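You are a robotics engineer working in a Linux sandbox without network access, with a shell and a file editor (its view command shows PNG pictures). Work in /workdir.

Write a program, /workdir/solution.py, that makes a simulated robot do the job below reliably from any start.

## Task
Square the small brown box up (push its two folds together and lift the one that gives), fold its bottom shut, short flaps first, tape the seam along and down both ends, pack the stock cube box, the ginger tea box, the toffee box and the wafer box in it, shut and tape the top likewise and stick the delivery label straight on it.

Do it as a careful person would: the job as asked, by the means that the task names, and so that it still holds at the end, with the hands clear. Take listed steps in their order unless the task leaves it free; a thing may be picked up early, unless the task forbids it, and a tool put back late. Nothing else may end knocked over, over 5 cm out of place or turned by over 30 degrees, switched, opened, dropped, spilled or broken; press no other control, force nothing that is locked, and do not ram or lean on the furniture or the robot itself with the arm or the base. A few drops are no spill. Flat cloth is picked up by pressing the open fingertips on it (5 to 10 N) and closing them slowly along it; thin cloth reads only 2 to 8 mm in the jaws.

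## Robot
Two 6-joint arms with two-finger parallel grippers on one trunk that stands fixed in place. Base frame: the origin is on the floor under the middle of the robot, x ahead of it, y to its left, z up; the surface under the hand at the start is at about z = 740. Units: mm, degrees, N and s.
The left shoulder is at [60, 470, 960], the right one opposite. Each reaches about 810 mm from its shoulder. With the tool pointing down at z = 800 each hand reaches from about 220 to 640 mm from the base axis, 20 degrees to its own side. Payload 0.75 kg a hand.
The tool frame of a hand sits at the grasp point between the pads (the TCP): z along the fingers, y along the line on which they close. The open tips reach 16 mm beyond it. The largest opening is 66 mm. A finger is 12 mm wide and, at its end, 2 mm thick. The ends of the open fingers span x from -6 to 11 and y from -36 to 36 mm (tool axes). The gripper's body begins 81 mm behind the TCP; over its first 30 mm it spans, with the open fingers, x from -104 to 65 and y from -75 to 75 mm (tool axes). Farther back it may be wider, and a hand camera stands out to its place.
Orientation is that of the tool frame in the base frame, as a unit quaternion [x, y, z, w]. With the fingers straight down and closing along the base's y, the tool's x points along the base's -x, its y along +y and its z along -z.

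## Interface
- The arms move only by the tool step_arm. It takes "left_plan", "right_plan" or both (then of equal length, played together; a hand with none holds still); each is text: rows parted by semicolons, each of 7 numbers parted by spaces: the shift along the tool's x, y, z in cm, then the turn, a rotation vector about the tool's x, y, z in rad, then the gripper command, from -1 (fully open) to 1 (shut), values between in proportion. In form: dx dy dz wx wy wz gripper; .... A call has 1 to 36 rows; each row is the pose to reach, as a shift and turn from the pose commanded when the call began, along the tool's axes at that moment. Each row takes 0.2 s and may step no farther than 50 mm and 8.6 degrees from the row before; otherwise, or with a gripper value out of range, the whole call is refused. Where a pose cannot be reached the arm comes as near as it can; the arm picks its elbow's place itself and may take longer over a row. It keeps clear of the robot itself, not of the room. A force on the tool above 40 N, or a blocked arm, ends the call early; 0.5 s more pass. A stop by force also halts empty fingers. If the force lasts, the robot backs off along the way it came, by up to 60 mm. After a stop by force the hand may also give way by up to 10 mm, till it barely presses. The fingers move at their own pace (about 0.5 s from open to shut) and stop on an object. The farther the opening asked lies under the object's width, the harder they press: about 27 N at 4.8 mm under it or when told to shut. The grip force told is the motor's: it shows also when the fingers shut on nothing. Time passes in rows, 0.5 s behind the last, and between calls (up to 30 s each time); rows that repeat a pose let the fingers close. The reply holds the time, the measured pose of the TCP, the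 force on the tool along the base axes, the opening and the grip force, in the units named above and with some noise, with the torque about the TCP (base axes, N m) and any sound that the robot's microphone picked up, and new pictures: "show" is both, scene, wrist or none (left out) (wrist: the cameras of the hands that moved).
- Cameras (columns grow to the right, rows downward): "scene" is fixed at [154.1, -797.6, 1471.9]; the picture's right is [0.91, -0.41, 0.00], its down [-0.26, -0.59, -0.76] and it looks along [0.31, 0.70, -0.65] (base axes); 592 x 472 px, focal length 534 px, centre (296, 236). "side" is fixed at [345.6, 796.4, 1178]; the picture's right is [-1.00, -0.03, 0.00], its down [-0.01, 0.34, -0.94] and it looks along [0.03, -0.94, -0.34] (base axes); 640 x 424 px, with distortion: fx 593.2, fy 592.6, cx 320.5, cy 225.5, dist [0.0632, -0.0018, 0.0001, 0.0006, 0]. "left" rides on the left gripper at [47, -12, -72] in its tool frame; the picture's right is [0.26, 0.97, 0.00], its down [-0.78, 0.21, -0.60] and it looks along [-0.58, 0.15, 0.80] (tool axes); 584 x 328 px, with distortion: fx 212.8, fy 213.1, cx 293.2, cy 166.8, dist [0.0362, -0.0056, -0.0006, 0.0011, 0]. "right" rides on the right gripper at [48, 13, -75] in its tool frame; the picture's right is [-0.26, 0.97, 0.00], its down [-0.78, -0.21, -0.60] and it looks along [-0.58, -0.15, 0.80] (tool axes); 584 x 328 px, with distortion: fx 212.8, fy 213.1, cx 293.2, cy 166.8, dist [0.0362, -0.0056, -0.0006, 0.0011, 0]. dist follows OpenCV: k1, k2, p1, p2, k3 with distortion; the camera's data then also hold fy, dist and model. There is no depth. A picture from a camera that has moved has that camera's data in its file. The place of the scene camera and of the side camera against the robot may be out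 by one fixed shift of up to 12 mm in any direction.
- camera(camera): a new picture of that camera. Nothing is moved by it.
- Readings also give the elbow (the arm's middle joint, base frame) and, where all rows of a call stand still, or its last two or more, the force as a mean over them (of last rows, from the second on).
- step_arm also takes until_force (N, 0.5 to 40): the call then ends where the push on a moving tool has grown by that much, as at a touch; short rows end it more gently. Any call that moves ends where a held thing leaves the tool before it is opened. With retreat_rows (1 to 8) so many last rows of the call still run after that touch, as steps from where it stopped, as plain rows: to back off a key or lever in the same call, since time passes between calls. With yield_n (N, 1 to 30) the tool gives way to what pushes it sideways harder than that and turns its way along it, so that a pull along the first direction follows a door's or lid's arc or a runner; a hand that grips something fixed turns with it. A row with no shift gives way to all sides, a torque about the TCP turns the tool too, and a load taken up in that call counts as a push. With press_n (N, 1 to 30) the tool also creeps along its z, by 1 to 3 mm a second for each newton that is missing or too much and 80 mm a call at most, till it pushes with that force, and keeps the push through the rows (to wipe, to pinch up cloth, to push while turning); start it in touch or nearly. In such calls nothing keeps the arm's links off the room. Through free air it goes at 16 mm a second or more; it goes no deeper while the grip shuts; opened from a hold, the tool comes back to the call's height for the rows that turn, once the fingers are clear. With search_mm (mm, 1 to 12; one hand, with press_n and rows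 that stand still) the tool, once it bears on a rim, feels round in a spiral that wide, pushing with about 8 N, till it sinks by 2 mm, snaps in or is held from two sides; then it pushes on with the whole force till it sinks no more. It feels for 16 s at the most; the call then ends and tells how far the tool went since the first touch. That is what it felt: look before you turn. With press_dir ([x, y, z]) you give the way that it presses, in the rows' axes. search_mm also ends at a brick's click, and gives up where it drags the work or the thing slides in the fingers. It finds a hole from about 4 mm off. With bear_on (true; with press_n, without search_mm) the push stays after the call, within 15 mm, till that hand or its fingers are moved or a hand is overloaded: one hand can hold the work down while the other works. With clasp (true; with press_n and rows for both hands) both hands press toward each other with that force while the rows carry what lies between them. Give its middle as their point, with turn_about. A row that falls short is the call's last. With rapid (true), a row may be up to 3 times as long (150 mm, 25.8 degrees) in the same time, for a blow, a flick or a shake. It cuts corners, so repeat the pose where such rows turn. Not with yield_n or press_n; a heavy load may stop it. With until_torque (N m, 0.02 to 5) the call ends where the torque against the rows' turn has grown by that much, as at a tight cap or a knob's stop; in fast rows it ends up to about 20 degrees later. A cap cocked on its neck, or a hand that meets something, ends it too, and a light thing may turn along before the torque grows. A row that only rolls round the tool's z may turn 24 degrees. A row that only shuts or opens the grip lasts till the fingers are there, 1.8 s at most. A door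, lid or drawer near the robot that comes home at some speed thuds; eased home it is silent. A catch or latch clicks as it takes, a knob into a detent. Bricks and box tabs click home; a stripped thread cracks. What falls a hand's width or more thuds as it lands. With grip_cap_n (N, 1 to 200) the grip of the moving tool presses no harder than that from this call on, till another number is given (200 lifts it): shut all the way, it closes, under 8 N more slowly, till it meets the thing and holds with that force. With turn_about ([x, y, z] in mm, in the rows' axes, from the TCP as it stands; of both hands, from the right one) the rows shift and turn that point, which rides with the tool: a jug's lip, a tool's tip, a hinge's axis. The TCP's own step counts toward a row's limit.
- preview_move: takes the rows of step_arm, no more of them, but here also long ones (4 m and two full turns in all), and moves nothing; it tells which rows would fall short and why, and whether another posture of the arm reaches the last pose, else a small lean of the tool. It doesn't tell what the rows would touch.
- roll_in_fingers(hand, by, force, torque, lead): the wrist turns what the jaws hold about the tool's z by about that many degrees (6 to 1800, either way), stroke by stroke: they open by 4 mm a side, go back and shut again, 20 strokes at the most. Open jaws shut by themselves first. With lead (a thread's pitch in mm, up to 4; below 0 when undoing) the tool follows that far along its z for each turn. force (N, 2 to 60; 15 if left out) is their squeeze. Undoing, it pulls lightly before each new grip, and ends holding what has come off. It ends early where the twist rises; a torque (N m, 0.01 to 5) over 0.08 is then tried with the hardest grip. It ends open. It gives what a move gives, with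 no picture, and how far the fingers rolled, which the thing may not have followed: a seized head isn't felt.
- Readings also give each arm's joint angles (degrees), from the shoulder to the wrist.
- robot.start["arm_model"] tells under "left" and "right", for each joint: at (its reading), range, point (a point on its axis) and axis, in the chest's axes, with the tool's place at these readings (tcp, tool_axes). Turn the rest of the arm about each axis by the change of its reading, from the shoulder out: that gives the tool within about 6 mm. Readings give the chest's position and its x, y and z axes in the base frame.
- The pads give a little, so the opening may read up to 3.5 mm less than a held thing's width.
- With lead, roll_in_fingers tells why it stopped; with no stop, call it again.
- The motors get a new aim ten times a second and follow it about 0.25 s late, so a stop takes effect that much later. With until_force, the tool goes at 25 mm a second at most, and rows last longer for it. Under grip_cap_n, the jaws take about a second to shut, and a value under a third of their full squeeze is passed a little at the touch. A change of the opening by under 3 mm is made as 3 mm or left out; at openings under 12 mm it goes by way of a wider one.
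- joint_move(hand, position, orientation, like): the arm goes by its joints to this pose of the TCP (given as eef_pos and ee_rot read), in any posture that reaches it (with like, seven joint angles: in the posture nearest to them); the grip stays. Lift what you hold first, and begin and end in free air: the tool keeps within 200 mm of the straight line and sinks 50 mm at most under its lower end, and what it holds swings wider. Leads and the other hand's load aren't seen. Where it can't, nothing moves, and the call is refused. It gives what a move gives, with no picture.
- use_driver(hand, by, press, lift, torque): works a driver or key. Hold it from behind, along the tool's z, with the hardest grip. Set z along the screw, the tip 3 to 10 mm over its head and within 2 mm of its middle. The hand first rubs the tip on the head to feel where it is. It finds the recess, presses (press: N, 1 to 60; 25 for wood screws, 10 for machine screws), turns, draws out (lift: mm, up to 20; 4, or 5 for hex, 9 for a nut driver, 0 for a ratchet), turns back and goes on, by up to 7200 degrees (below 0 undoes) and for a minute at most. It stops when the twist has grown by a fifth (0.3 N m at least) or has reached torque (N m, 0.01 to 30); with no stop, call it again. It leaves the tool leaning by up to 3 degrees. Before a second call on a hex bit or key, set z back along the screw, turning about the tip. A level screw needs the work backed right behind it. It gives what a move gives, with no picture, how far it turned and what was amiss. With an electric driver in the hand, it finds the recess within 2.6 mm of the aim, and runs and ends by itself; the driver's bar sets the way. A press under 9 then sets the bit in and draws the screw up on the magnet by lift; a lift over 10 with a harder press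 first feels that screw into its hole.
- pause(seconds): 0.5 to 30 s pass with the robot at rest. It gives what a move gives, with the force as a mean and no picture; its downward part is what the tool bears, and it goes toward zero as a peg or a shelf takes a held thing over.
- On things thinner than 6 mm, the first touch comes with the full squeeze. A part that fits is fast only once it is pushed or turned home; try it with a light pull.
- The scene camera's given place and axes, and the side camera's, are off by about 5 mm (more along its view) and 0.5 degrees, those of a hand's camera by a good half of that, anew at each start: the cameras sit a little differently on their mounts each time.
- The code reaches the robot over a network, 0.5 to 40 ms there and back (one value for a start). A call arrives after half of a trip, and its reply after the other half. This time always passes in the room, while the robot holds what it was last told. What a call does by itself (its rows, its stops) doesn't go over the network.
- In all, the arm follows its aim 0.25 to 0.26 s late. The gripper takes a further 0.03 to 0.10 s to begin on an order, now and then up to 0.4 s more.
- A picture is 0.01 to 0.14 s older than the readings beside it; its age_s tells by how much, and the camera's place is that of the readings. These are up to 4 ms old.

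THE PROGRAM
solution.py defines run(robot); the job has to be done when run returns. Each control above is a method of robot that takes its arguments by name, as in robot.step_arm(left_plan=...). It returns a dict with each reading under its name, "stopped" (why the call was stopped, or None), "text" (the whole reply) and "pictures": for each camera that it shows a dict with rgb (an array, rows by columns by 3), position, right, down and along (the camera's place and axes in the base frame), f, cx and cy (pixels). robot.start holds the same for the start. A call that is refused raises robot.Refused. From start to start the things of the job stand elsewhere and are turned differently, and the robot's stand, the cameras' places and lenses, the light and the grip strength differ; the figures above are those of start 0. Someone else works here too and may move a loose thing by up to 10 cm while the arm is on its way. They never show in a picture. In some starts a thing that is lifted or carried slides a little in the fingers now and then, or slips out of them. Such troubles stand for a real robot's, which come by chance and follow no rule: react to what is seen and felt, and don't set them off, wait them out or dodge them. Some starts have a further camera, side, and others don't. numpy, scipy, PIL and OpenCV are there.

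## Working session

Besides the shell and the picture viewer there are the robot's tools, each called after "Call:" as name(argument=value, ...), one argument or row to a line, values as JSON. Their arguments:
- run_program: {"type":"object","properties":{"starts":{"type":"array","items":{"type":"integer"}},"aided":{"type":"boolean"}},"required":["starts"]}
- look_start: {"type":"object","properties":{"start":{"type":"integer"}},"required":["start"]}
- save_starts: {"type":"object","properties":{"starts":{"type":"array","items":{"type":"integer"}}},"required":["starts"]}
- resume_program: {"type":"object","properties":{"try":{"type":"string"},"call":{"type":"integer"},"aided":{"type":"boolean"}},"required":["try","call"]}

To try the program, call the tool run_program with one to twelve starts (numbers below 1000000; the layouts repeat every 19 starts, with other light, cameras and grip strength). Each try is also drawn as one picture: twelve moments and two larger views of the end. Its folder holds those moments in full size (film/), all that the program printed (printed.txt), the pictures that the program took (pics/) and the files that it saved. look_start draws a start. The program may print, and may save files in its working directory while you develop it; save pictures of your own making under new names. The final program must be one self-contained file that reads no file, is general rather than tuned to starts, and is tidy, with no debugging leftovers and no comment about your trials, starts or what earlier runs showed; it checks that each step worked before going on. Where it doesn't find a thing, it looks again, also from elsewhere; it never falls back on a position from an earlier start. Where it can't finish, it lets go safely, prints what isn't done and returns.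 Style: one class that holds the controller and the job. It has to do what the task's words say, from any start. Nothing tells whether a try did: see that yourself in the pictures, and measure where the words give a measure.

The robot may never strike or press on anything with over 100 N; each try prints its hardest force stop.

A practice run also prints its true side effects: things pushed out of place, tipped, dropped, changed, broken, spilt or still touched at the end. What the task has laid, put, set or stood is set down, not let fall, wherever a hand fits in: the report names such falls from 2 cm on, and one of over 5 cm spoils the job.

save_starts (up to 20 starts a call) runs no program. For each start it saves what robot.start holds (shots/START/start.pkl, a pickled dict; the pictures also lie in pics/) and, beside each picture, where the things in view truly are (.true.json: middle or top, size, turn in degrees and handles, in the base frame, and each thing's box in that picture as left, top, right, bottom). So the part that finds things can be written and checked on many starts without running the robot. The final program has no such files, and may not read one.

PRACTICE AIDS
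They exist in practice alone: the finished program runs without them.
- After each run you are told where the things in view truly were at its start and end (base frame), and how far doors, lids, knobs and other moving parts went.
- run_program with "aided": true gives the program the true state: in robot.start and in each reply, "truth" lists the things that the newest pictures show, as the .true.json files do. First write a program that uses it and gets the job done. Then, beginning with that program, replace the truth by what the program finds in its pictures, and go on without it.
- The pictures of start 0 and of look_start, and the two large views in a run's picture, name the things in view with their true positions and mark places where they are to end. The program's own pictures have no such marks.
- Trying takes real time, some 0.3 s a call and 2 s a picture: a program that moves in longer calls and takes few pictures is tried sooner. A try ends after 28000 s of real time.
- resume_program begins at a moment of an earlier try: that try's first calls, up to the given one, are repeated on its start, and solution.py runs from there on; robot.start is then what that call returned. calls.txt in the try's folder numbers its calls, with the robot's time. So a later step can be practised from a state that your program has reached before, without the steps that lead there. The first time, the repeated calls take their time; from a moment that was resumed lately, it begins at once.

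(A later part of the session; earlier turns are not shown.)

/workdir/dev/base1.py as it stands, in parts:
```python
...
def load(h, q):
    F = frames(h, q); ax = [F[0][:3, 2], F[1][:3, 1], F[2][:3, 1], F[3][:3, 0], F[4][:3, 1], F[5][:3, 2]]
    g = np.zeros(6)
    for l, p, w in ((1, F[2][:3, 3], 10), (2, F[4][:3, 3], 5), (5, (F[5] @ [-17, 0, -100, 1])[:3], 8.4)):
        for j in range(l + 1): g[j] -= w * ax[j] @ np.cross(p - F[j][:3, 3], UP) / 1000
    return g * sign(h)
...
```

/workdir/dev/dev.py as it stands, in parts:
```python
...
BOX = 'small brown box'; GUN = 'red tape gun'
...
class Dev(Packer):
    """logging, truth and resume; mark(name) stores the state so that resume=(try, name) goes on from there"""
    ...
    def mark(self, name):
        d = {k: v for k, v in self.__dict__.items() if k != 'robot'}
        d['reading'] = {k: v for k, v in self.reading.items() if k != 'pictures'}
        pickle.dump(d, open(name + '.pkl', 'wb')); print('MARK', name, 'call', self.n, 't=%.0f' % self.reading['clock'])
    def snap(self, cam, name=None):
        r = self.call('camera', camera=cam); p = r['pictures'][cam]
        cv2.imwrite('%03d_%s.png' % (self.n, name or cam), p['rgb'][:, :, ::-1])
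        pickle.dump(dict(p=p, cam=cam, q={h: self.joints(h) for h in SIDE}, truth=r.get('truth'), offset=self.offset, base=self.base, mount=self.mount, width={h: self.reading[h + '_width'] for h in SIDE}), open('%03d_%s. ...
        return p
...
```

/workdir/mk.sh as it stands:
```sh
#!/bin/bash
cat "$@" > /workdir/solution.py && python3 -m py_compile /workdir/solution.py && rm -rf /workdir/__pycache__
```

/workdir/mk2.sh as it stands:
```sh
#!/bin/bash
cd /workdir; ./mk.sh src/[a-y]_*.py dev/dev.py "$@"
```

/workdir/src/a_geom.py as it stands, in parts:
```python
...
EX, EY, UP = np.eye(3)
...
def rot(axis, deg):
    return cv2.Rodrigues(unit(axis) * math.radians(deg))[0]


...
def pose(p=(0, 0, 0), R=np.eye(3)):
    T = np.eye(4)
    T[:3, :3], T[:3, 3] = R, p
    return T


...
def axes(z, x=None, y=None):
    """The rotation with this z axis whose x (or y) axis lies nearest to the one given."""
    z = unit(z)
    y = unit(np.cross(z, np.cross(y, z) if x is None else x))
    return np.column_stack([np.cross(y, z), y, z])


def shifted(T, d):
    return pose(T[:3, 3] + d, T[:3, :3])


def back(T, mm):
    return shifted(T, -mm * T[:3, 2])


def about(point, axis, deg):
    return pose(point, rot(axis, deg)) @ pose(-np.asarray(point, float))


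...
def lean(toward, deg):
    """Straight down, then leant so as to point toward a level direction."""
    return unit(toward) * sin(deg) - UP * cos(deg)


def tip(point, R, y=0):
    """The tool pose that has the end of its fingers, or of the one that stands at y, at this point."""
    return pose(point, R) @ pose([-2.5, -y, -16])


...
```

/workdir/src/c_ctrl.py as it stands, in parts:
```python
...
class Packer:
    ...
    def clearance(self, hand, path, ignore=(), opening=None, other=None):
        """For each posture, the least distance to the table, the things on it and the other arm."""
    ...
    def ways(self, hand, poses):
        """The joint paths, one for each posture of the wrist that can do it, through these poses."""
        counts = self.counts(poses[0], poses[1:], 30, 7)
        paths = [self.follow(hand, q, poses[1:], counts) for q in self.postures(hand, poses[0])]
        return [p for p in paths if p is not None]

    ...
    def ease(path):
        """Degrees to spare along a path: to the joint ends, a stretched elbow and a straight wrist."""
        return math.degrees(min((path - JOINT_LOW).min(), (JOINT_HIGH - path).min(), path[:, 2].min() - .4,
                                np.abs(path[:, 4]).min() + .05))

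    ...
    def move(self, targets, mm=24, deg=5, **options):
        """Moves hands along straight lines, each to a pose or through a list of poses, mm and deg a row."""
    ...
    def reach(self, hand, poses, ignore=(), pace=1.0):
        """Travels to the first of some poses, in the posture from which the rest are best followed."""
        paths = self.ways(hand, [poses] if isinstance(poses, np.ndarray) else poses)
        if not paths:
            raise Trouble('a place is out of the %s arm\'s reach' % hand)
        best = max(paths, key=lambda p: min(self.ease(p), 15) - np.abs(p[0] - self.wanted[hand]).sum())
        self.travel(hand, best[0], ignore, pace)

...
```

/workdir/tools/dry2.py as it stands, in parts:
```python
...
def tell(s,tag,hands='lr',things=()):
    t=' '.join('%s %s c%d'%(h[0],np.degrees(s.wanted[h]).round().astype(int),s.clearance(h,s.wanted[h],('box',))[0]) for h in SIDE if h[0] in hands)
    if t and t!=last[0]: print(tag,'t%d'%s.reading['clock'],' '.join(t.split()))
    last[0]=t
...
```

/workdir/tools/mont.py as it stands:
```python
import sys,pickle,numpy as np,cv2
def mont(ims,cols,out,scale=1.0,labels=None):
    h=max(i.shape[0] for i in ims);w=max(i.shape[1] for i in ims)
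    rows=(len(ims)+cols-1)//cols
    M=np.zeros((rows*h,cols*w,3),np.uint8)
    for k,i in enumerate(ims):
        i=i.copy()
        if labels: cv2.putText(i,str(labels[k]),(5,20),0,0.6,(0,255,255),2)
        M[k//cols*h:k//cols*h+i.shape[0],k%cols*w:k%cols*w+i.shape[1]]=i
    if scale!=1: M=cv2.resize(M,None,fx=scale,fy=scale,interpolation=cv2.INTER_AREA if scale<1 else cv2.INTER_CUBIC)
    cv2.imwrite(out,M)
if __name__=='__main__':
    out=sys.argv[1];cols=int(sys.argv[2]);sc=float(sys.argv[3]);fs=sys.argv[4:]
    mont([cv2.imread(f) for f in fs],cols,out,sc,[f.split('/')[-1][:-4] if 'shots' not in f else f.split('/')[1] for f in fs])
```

View /workdir/view/a.png

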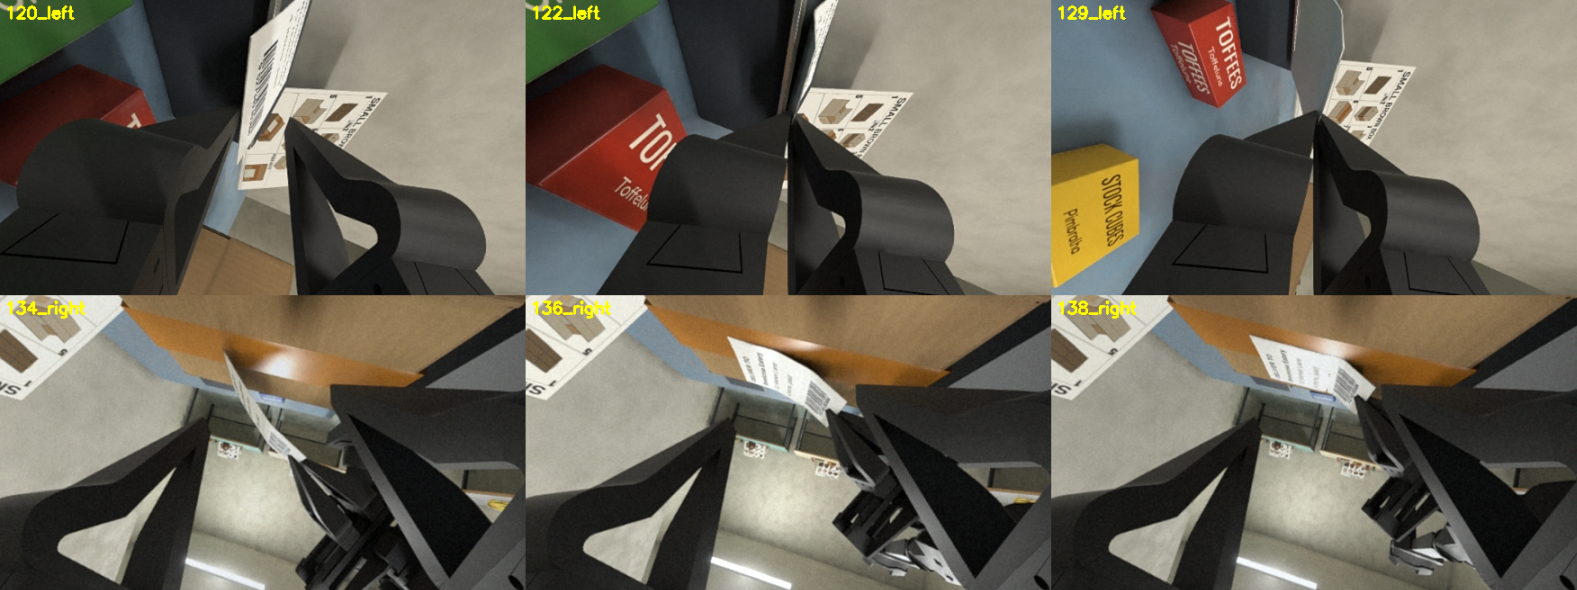

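```bash
cd /workdir; cat > exp/e30.py <<'E'
LAB = 'delivery label'
def run(robot):
    b = Dev(robot, 14, resume=('041_start14', 'low')); live = hasattr(robot, 'camera')
    B = b.B
    H = tip([-43, 0, 0], rot(UP, -15) @ axes(lean(EX, 72), y=UP)); T = B @ pose([0, 30, 53.5])
    A = lambda z: T @ about([-43, 0, z], EY, 24) @ shifted(H, z * UP)
    b.move({'left': A(8)}, mm=5, deg=3); b.snap('right'); b.tell('low', 'l', [LAB])
    b.opening['right'] = 30
    W = lambda x, y, z: T @ tip([x, y, z], axes(lean(-EX, 15), y=EY))
    W2 = lambda x, y, z: T @ tip([x, y, z], axes(lean(-EX, 15), y=-EY))
    W = max((W, W2), key=lambda W: max([min(b.ease(p), 15) + min(b.clearance('right', p, ('box',)).min(), 60) for p in b.ways('right', [W(38, 0, 30), W(38, 0, -8)])] + [-99]))
    b.reach('right', [W(38, 0, 30), W(38, 0, -8), W(-50, 0, -8)]); b.move({'right': W(38, 0, -6)}, mm=6); b.tell('press', 'lr', [LAB]); b.mark('pressed')
    b.opening['left'] = 14; b.move({'left': [A(10), A(13), A(13)]}); b.tell('open', 'l', [LAB]); b.snap('right')
    b.move({'left': back(A(13), 22)}, mm=4); b.tell('out', 'l', [LAB, BOX]); b.snap('right')
    b.move({'left': shifted(back(A(13), 100), 100 * EY)}); b.tell('away', 'l', [LAB, BOX]); b.snap('right')
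    b.move({'right': W(-50, 0, -6)}, mm=8); b.tell('wiped', 'r', [LAB, BOX]); b.snap('right')
    b.move({'right': W(-50, 0, 60)}); b.snap('right'); b.snap('scene'); b.tell('off', 'r', [LAB, BOX]); b.mark('wiped')
E
./mk2.sh exp/e30.py && python3 tools/dry2.py 14
```

```text
low t301 l [ 76 43 61 -48 54 -6] c68
press t309 l [ 76 43 61 -48 54 -6] c64 r [40 41 53 10 95 45] c64
open t311 l [ 76 42 60 -47 55 -7] c57
out t312 l [ 77 39 63 -47 56 -6] c66
away t314 l [ 81 11 98 -52 54 4] c150
wiped t317 r [48 27 77 11 83 50] c84
off t318 r [48 25 68 11 94 52] c104
cpu 0.1
```

Call:
resume_program(
  try="041_start14",
  call=138,
  aided=true,
)

```text
start 14: the program ran to its end; ended at 319 s after 15 calls; force stops 0; side effects: none; picture: runs/042_start14/film.png
truly, at the start (base frame, mm): small brown box middle [390.0, -75.0, 742.0], turned -90.0 degrees; stock cube box middle [315.0, 94.0, 755.0], turned -118.0 degrees; small brown box inside top [345.0, -75.0, 818.0], turned -90.0 degrees; ginger tea box middle [398.0, 232.0, 760.0], turned 8.0 degrees; toffee box middle [455.0, 147.0, 756.0], turned -86.0 degrees; wafer box middle [436.0, 321.0, 759.0], turned 7.0 degrees; delivery label middle [545.0, 180.0, 815.0], turned -90.0 degrees; label feeder middle [571.0, 180.0, 777.0], turned -90.0 degrees; small brown box left bottom flap middle [305.0, -40.0, 748.0], turned to 0.0 degrees (shut 90.0, open 0.0); small brown box front bottom flap middle [301.0, -75.0, 742.0], turned to 0.0 degrees (shut 90.0, open 0.0); small brown box left wall middle [390.0, -40.0, 748.0], turned to 2.0 degrees (shut 90.0, open 0.0); small brown box back bottom flap middle [301.0, -225.0, 751.0], turned to 0.0 degrees (shut 90.0, open 0.0); small brown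 box back wall middle [390.0, -225.0, 751.0], turned to 178.0 degrees (shut 90.0, open 0.0); small brown box right bottom flap middle [305.0, -260.0, 744.0], turned to -0.0 degrees (shut 90.0, open 0.0); small brown box left top flap middle [475.0, -40.0, 748.0], turned to 0.0 degrees (shut 90.0, open 0.0); small brown box front top flap middle [479.0, -75.0, 742.0], turned to 0.0 degrees (shut 90.0, open 0.0)
truly, at the end (base frame, mm): small brown box middle [306.0, -66.0, 866.0], turned 177.0 degrees; stock cube box middle [315.0, 94.0, 755.0], turned -118.0 degrees; small brown box inside top [302.0, -142.0, 911.0], turned 177.0 degrees; ginger tea box middle [436.0, 237.0, 760.0], turned 10.0 degrees; toffee box middle [455.0, 147.0, 756.0], turned -86.0 degrees; delivery label middle [303.0, -111.0, 920.0], turned -95.0 degrees; small brown box front bottom flap middle [304.0, -104.0, 917.0], turned to 90.3 degrees (shut 90.0, open 0.0); small brown box left bottom flap middle [375.0, -146.0, 913.0], turned to 90.0 degrees (shut 90.0, open 0.0); small brown box back bottom flap middle [300.0, -181.0, 917.0], turned to 90.2 degrees (shut 90.0, open 0.0); small brown box right bottom flap middle [228.0, -139.0, 913.0], turned to 90.0 degrees (shut 90.0, open 0.0); small brown box left wall middle [414.0, -148.0, 866.0], turned to 90.0 degrees (shut 90.0, open 0.0); small brown box back wall middle [298.0, -219.0, 866.0], turned to 90.0 degrees (shut 90.0, open 0.0); small brown box right wall middle [190.0, -137.0, 866.0], turned to 90.0 degrees (shut 90.0, open 0.0); small brown box left top flap middle [414.0, -148.0, 782.0], turned to -0.0 degrees (shut 90.0, open 0.0); small brown box back top flap middle [298.0, -219.0, 778.0], turned to 0.8 degrees (shut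 90.0, open 0.0); small brown box right top flap middle [190.0, -137.0, 782.0], turned to 0.0 degrees (shut 90.0, open 0.0)
truly, parts that move: small brown box left bottom flap turns from 90 (shut) to 0 (open) degrees: 0 at the start, 0 to 90 on the way, 90 at the end; small brown box front bottom flap turns from 90 (shut) to 0 (open) degrees: 0 at the start, 0 to 90.3 on the way, 90.3 at the end; small brown box left wall turns from 90 (shut) to 0 (open) degrees: 2 at the start, 2 to 90 on the way, 90 at the end; small brown box back bottom flap turns from 90 (shut) to 0 (open) degrees: 0 at the start, 0 to 90.3 on the way, 90.2 at the end; small brown box back wall turns from 90 (shut) to 0 (open) degrees: 178 at the start, 90 to 178 on the way, 90 at the end; small brown box right bottom flap turns from 90 (shut) to 0 (open) degrees: -0 at the start, -0 to 90 on the way, 90 at the end; small brown box left top flap turns from 90 (shut) to 0 (open) degrees: 0 at the start, 0 to 0 on the way, -0 at the end; small brown box front top flap turns from 90 (shut) to 0 (open) degrees: 0 at the start, 0 to 0 on the way, 0 at the end
140 low t=302 | L [ 333 -110 947] e[ 2 -1 8] F[1 0 2] w0.3 | | deliv [ 390 -113 931] y-95 t0 []
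142 press t=310 | L [ 333 -109 947] e[ 3 -1 9] F[0 0 1] w0.0 | R [ 429 -113 935] e[-1 1 7] F[ 3 1 18] w29.4 | | deliv [ 390 -112 931] y-95 t0 []
MARK pressed call 142 t=310
143 open t=312 | L [ 333 -107 946] e[3 1 3] F[ 0 1 -1] w14.1 | | deliv [ 388 -111 928] y-95 t0 []
145 out t=313 | L [ 315 -104 953] e[ 0 -2 -5] F[ 2 -6 -1] w14.1 | | deliv [ 386 -110 920] y-95 t0 [] | small [389 -65 866] y177 t90 []
147 away t=315 | L [ 259 16 1004] e[-1 -3 -5] F[ 1 -5 -1] w14.1 | | deliv [ 386 -110 920] y-95 t0 [] | small [389 -65 866] y177 t90 []
149 wiped t=318 | R [ 345 -112 937] e[ 3 -2 8] F[7 4 8] w29.8 | | deliv [ 303 -111 920] y-95 t0 [] | small [306 -66 866] y177 t90 []
153 off t=319 | R [ 341 -112 989] e[-1 -2 -6] F[ 0 1 -3] w29.8 | | deliv [ 303 -111 920] y-95 t0 [] | small [306 -66 866] y177 t90 []
MARK wiped call 153 t=319
```

```bash
cd /workdir && R=runs/042_start14; python3 tools/mont.py view/a.png 3 0.9 $R/140_right.png $R/144_right.png $R/146_right.png $R/148_right.png $R/150_right.png $R/152_right.png
```

```text
(no output)
```

View /workdir/view/a.png

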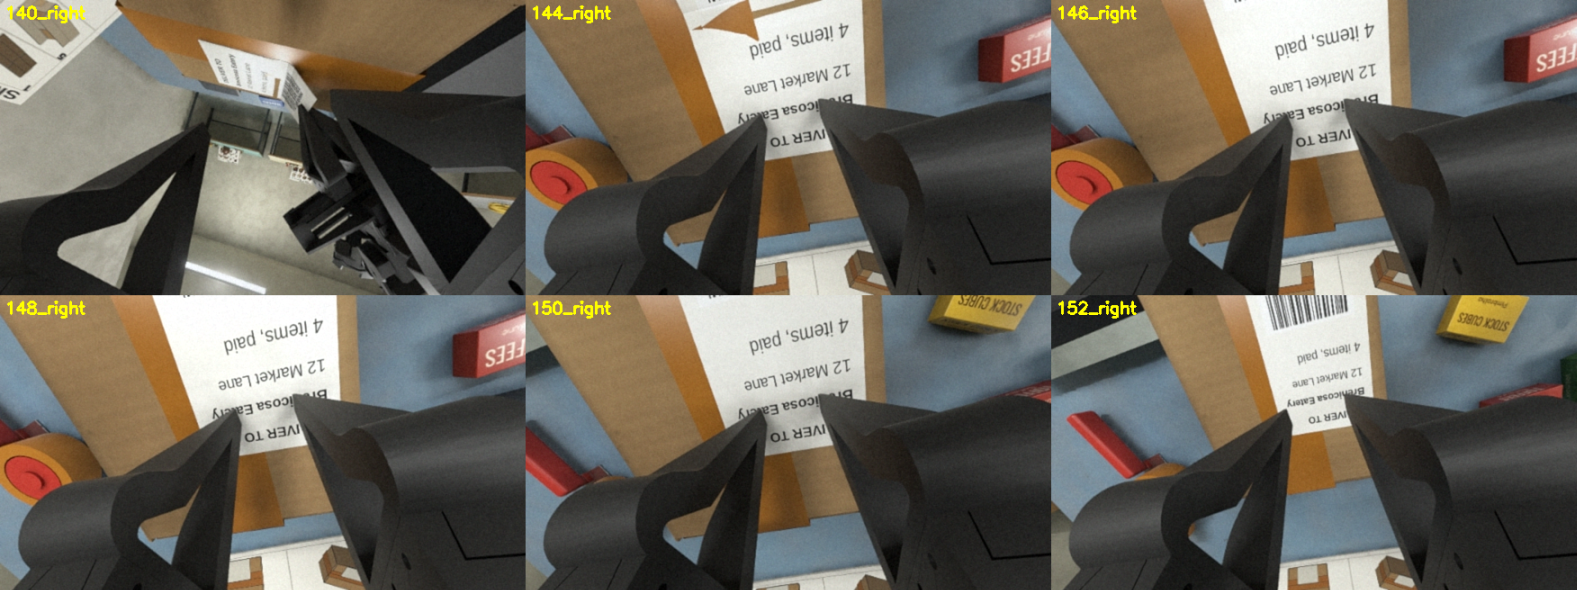

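```bash
cd /workdir; cat > exp/e31.py <<'E'
LAB = 'delivery label'
def run(robot):
    b = Dev(robot, 14, resume=('041_start14', 'low')); live = hasattr(robot, 'camera')
    B = b.B
    H = tip([-43, 0, 0], rot(UP, -15) @ axes(lean(EX, 72), y=UP)); T = B @ pose([0, 30, 53.5])
    A = lambda z: T @ about([-43, 0, z], EY, 20) @ shifted(H, z * UP)
    b.move({'left': A(70)}, mm=6, deg=3); b.snap('right'); b.tell('up', 'l', [LAB, BOX])
    b.opening['right'] = 30
    W = lambda x, y, z: T @ tip([x, y, z], axes(lean(-EX, 15), y=EY))
    b.reach('right', [W(48, 0, 30), W(38, 0, -8), W(-50, 0, -8)])
    for z in (0, -3, -7):
        b.move({'left': A(14)}, mm=6); b.move({'right': W(42, 0, z)}, mm=6); b.tell('press', 'r', [LAB]); b.move({'right': W(48, 0, 30)})
        b.move({'left': shifted(A(60), [0, 0, 0])}, mm=6); b.snap('right'); b.tell('up', 'l', [LAB, BOX])
E
./mk2.sh exp/e31.py && python3 tools/dry2.py 14 | tail -1
```

```text
cpu 0.1
```

Call:
resume_program(
  try="041_start14",
  call=138,
  aided=true,
)

```text
start 14: the program ran to its end; ended at 332 s after 18 calls; force stops 0; side effects: order label is still touched; picture: runs/043_start14/film.png
truly, at the start (base frame, mm): small brown box middle [390.0, -75.0, 742.0], turned -90.0 degrees; stock cube box middle [315.0, 94.0, 755.0], turned -118.0 degrees; small brown box inside top [345.0, -75.0, 818.0], turned -90.0 degrees; ginger tea box middle [398.0, 232.0, 760.0], turned 8.0 degrees; toffee box middle [455.0, 147.0, 756.0], turned -86.0 degrees; wafer box middle [436.0, 321.0, 759.0], turned 7.0 degrees; delivery label middle [545.0, 180.0, 815.0], turned -90.0 degrees; label feeder middle [571.0, 180.0, 777.0], turned -90.0 degrees; small brown box left bottom flap middle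 [305.0, -40.0, 748.0], turned to 0.0 degrees (shut 90.0, open 0.0); small brown box front bottom flap middle [301.0, -75.0, 742.0], turned to 0.0 degrees (shut 90.0, open 0.0); small brown box left wall middle [390.0, -40.0, 748.0], turned to 2.0 degrees (shut 90.0, open 0.0); small brown box back bottom flap middle [301.0, -225.0, 751.0], turned to 0.0 degrees (shut 90.0, open 0.0); small brown box back wall middle [390.0, -225.0, 751.0], turned to 178.0 degrees (shut 90.0, open 0.0); small brown box right bottom flap middle [305.0, -260.0, 744.0], turned to -0.0 degrees (shut 90.0, open 0.0); small brown box left top flap middle [475.0, -40.0, 748.0], turned to 0.0 degrees (shut 90.0, open 0.0); small brown box front top flap middle [479.0, -75.0, 742.0], turned to 0.0 degrees (shut 90.0, open 0.0)
truly, at the end (base frame, mm): small brown box middle [330.0, -56.0, 870.0], turned 177.0 degrees; stock cube box middle [315.0, 94.0, 755.0], turned -118.0 degrees; small brown box inside top [326.0, -134.0, 913.0], turned 177.0 degrees; ginger tea box middle [436.0, 237.0, 760.0], turned 10.0 degrees; toffee box middle [455.0, 147.0, 756.0], turned -86.0 degrees; wafer box middle [436.0, 321.0, 759.0], turned 7.0 degrees; delivery label middle [379.0, -110.0, 950.0], turned -97.0 degrees; small brown box front bottom flap middle [328.0, -95.0, 920.0], turned to 90.2 degrees (shut 90.0, open 0.0); small brown box left bottom flap middle [400.0, -138.0, 915.0], turned to 89.9 degrees (shut 90.0, open 0.0); small brown box back bottom flap middle [324.0, -173.0, 918.0], turned to 90.2 degrees (shut 90.0, open 0.0); small brown box left wall middle [438.0, -138.0, 868.0], turned to 90.0 degrees (shut 90.0, open 0.0); small brown box right bottom flap middle [252.0, -130.0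, 915.0], turned to 89.9 degrees (shut 90.0, open 0.0); small brown box back wall middle [323.0, -210.0, 867.0], turned to 90.0 degrees (shut 90.0, open 0.0); small brown box right wall middle [214.0, -128.0, 868.0], turned to 90.0 degrees (shut 90.0, open 0.0); small brown box left top flap middle [438.0, -136.0, 784.0], turned to -0.0 degrees (shut 90.0, open 0.0); small brown box back top flap middle [323.0, -208.0, 778.0], turned to 0.2 degrees (shut 90.0, open 0.0)
truly, parts that move: small brown box left bottom flap turns from 90 (shut) to 0 (open) degrees: 0 at the start, 0 to 90 on the way, 89.9 at the end; small brown box front bottom flap turns from 90 (shut) to 0 (open) degrees: 0 at the start, 0 to 90.3 on the way, 90.2 at the end; small brown box left wall turns from 90 (shut) to 0 (open) degrees: 2 at the start, 2 to 90 on the way, 90 at the end; small brown box back bottom flap turns from 90 (shut) to 0 (open) degrees: 0 at the start, 0 to 90.3 on the way, 90.2 at the end; small brown box back wall turns from 90 (shut) to 0 (open) degrees: 178 at the start, 90 to 178 on the way, 90 at the end; small brown box right bottom flap turns from 90 (shut) to 0 (open) degrees: -0 at the start, -0 to 90 on the way, 89.9 at the end; small brown box left top flap turns from 90 (shut) to 0 (open) degrees: 0 at the start, 0 to 0 on the way, -0 at the end; small brown box front top flap turns from 90 (shut) to 0 (open) degrees: 0 at the start, 0 to 0 on the way, 0 at the end
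140 up t=303 | L [ 329 -108 993] e[-1 0 -6] F[ 0 -1 -2] w0.0 | | deliv [ 379 -109 955] y-96 t40 [] | small [388 -67 866] y178 t90 []
143 press t=314 | R [ 433 -113 936] e[0 1 2] F[7 6 4] w29.8 | | deliv [ 389 -111 931] y-95 t1 []
146 up t=318 | L [ 332 -108 980] e[ 2 1 -9] F[ 0 1 -3] w0.0 | | deliv [ 379 -109 949] y-95 t62 [] | small [369 -63 869] y178 t91 []
148 press t=322 | R [ 434 -115 936] e[ 0 -1 4] F[6 4 6] w29.8 | | deliv [ 390 -111 930] y-96 t1 []
151 up t=325 | L [ 332 -108 981] e[ 3 0 -9] F[-1 0 -3] w0.0 | | deliv [ 379 -110 950] y-96 t63 [] | small [349 -60 869] y177 t91 []
153 press t=329 | R [ 435 -115 936] e[ 1 -1 8] F[7 4 8] w29.8 | | deliv [ 390 -112 931] y-97 t1 []
156 up t=332 | L [ 332 -108 982] e[ 2 0 -7] F[ 0 0 -2] w0.0 | | deliv [ 379 -110 950] y-97 t63 [] | small [330 -56 870] y177 t91 []
```

```bash
cd /workdir; cat exp/e14.py; sed -n 1,22p exp/e15.py; cut -c1-170 runs/024_start14/printed.txt | head -30; cat tools/fitarm2.py
```

```text
def run(robot):
    s = which(robot); b = Dev(robot, s); load_truth(b, s)
    t = b.truth[BOX]; F = pose([*t['centre'][:2], TABLE], rot(UP, t['yaw'])) @ pose([-110, 0, 0])
    b.solids['box'] = [block(F, [0, -127, 0], [370, 127, 13])]
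    tilt = 6
    L = lambda x, z, lam, y, side: F @ tip([x, y, z], axes(lean(EX, lam), x=side * EY)) @ pose([-2.5, 0, 0])
    R = lambda x, z, y, side: F @ tip([x, y, z], axes(lean(-EX, tilt), y=side * EX)) @ pose([-2.5, -33 * side, 0])
    b.opening['left'] = 0
    cl, pl = best(b, 'left', itertools.product((-30, 0, 30), (1, -1)), lambda *c: [L(-10, 40, 30, *c), L(-10, 1, 30, *c), L(10, 1, 30, *c), L(50, 25, 42, *c)], cost=lambda y, s: abs(y) / 50)
    cr, pr = best(b, 'right', itertools.product((-35, 0, 35), (1, -1)), lambda *c: [R(378, 60, *c), R(378, 8, *c), R(330, 110, *c), R(270, 150, *c), R(160, 110, *c)], cost=lambda y, s: abs(y) / 50)
    b.travel('left', pl[0]); b.travel('right', pr[0])
    z0 = 12.2 - 66 * sin(tilt)
    b.move({'left': L(-10, -1, 30, *cl), 'right': R(378, z0 - 1, *cr)}, mm=8); b.snap('scene'); b.tell('down')
    b.move({'left': L(10, -1, 30, *cl), 'right': R(360, z0 - 1, *cr)}, mm=3); b.tell('push')
    b.move({'right': [R(210 + 150 * cos(a), 3.5 + 146 * sin(a), *cr) for a in (6, 12, 20, 30)]}, mm=4); b.tell('arc 30')
    b.move({'right': [R(213 + 150 * cos(a), 3.5 + 146 * sin(a), *cr) for a in (45, 60)]}, mm=8); b.tell('arc 60')
    A = lambda a, sh, r: R(220 + sh + r * cos(a), 0 + r * sin(a), *cr)
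    b.move({'right': [A(75, 22, 148), A(90, 48, 146)], 'left': [L(32, 10, 36, *cl), L(51, 25, 43, *cl)]}, mm=6); b.tell('90')
    b.move({'right': A(90, 50, 135)}, mm=5); b.tell('press')
    b.move({'left': [L(20, 30, 43, *cl), L(-60, 110, 43, *cl), L(-130, 170, 40, *cl)]}, mm=15); b.snap('scene'); b.tell('left off'); b.mark('half')
    for a in (105, 120, 135):
        b.move({'right': A(a, 50 + (a - 90) / 8, 135 + (a - 90) / 6)}, mm=8); b.tell('over', 'r')
    b.snap('scene'); b.mark('over')
    b.move({'right': [A(a, 55, 152) for a in range(125, 89, -7)] + [R(300, 160, *cr), R(320, 200, *cr)]}, mm=8); b.snap('scene'); b.tell('free', 'r'); b.mark('free')
    print(inv(F) @ b.true_box(2))
def run(robot):
    b = Dev(robot, 14, resume=('024_start14', 'free'))
    # lying: z toward the robot (bottom flaps), RIGHT side up
    L = pose([389, -158, 817.5], axes(-EX, y=-UP))
    b.solids['box'] = box_solids(L)
    grip = lambda lam, side: pose([-7, 0, 0]) @ hinge(RIGHT) @ pose([0, 0, 30], rot(EY, -18)) @ tip([0, 0, 0], axes(lean(-EY, lam), y=side * EX))
    B = pose([385, -150, 867])
    high = lambda T, z: pose([*T[:2, 3], z], T[:3, :3])
    carry = [high(L, 880), high(between(L, B, .4), 935), high(B, 925), high(B, 866)]
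    c, p = best(b, 'right', itertools.product((15, 22, 30, 37), (1, -1)), lambda *c: [back(L @ grip(*c), 70), L @ grip(*c)], ('arm',), lambda *c: 0 if b.ways('right', [L @ grip(*c)] + [T @ grip(*c) for T in carry]) else 99)
    b.travel('right', p[0]); b.move({'right': L @ grip(*c)}, mm=12); b.jaws('right', 0); b.snap('scene'); b.tell('pinched', 'r')
    for T, k in zip(carry, (0, .5, 1, 1)):
        b.move({'right': T @ between(grip(*c), hinge(RIGHT) @ tip([0, 0, 30], axes(lean(-EY, c[0]), y=c[1] * EX)), k)}, mm=12, deg=4); b.snap('scene'); b.tell('carry', 'r', [BOX])
    b.jaws('right', 50); b.move({'right': back(b.aim('right'), 80)}); b.snap('scene'); b.tell('stood', 'r'); b.mark('stood')
    B = true_B(b) if hasattr(robot, 'camera') else B
    up = [0, 0, 0, 0]
    for f in (NEAR, FAR):
        b.solids['box'] = box_solids(B, up)
        P = lambda a, r, side: shifted(B @ hinge(f, a) @ tip([0, 0, r], axes(-UP, y=side * EX)), -UP * min(a / 4, 4))
        c, p = best(b, 'right', [(1,), (-1,)], lambda *c: [P(0, 90, *c), P(0, 45, *c), P(30, 45, *c), P(58, 45, *c)])
        b.travel('right', p[0]); b.move({'right': P(0, 45, *c)}, mm=12); b.jaws('right', 0); b.tell('pinched', 'r')
        b.move({'right': [P(a, 45, *c) for a in (10, 20, 30, 40, 50, 58)]}); b.snap('scene'); b.tell('bent', 'r', [BOX])
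left (0, 1) 27 [  43   36   94 -138  -34   13] [  45   44   88 -112  -31   -8]
right (0, -1) 27 [ 22  16 119   8  40  18] [47 30 82  4 60 47]
4 down t=12 | L [387 52 755] e[-1 -1 2] F[-4 6 6] w0.0 | R [ 392 -313 764] e[-1 -1 0] F[1 0 2] w65.9 | lw 2
5 push t=15 | L [391 43 754] e[ 4 10 1] F[-11 23 15] w0.0 | R [ 394 -302 763] e[ 1 -8 -1] F[ -3 -13 4] w65.9 | lw 2
6 arc 30 t=19 | L [393 40 755] e[5 7 2] F[-6 18 12] w0.0 | R [ 395 -287 833] e[ 2 -13 -3] F[ 0 -12 1] w65.9 | lw 29
7 arc 60 t=22 | L [393 40 754] e[5 7 1] F[-6 17 10] w0.0 | R [ 398 -231 893] e[ 6 -9 3] F[ -5 -12 10] w65.9 | lw 62
8 90 t=24 | L [391 3 764] e[ 4 8 -12] F[ 1 4 -4] w0.0 | R [ 397 -201 914] e[4 1 9] F[-2 -4 10] w65.9 | lw 93
9 press t=25 | L [391 3 765] e[ 3 8 -12] F[ 1 4 -1] w0.0 | R [ 397 -198 914] e[ 4 6 19] F[-2 0 34] w65.9 | lw 94
11 left off t=29 | L [387 177 919] e[-1 2 -3] F[ 4 -3 -2] w0.0 | R [ 397 -198 914] e[ 5 6 19] F[-1 1 35] w65.6 | lw 90
MARK half call 11 t=29
12 over t=31 | R [ 396 -163 911] e[ 4 8 19] F[-3 0 18] w65.3 | lw 103
13 over t=32 | R [ 394 -131 890] e[1 7 9] F[-2 0 6] w65.6 | lw 124
14 over t=34 | R [ 397 -110 871] e[ 4 -1 11] F[-5 -7 17] w65.9 | lw 135
MARK over call 15 t=34
17 free t=41 | R [ 391 -254 956] e[-1 0 -4] F[ 0 0 -2] w65.9 | lw 79
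MARK free call 17 t=41
[[  1.   -0.    0.1 194. ]
 [  0.    1.    0.   -1.1]
 [ -0.1  -0.    1.   79.1]
 [  0.    0.    0.    1. ]]
import sys; sys.path.insert(0,'tools')
from pnp import *; from sag import gfeat; from plot import panel
out=pickle.load(open('view/pnp.pkl','rb'));SAVE={}
np.set_printoptions(precision=2,suppress=True,linewidth=200)
for (run,h),d in out.items():
    V=[v for v in d['views'] if v['frac']>.88 and len(v['idx'])>65];B=d['B']
    X=np.mean([inv(fk(h,v['q']))@v['C0'] for v in V],0);X[:3,:3]=ortho(X[:3,:3])
    for v in V:
        v['q']=ik(h,v['C0']@inv(X),v['q']);v['g']=gfeat(h,v['q'])@[10,5,7,1.4]
    qm=np.mean([v['q'] for v in V],0)
    S=pose([60,470*SIDE[h],960])
    def cam(v,x):
        q=v['q']+np.radians(x[:6]+x[18:24]*(v['q']-qm)+x[30:36]*v['g']/[1,7,4,.6,.6,.1])
        return S@pose(x[12:15],Rot.from_rotvec(np.radians(x[15:18])).as_matrix())@inv(S)@fk(h,q)@pose(x[6:9])@X@pose([0,0,0],Rot.from_rotvec(np.radians(x[9:12])).as_matrix())
    def f(x,w):
        P=tf(B,flat_edges(D0+x[24:30])[0]);r=[]
        for v in V:
            r.append(((proj(v['p'],cam(v,x),P[v['idx']])-v['u'])*v['n']).sum(1))
        return np.r_[np.concatenate(r),x*w]
    print(run,h,len(V),X[:3,3],Rot.from_matrix(X[:3,:3]).as_rotvec(degrees=True))
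    for wb,wr,wg,wc in ((.05,100,100,100),(.05,.5,100,100),(.05,100,.5,100),(.05,100,100,.5)):
        w=np.r_[[.05]*6,[.2]*3,[1.5]*3,[wb]*3,[wr]*3,[wg]*6,[.3]*6,[wc]*6]
        s=least_squares(f,np.zeros(36),args=(w,),loss='soft_l1');x=s.x
        print('  rms %.3f'%s.fun[:-36].std(),'off',x[:6],'cam',x[6:12],'base',x[12:15],x[15:18] if wr<1 else x[18:24] if wg<1 else x[30:] if wc<1 else x[24:30])
        if (run,h) not in SAVE: SAVE[run,h]=(x,X)
pickle.dump(SAVE,open('view/cal.pkl','wb'))
```

```bash
cd /workdir && python3 - <<'E'
import sys;sys.path.insert(0,'tools')
from mont import mont
import pickle,cv2
ims=[]
for s in (0,1,2,3,5,6,7,8,10,11,12,13,15,16,17,18):
    d=pickle.load(open('shots/%d/start.pkl'%s,'rb'));ims.append(d['pictures']['left' if s%3 else 'right']['rgb'][:,:,::-1])
mont(ims,4,'view/a.png',.66)
E
```

```text
(no output)
```

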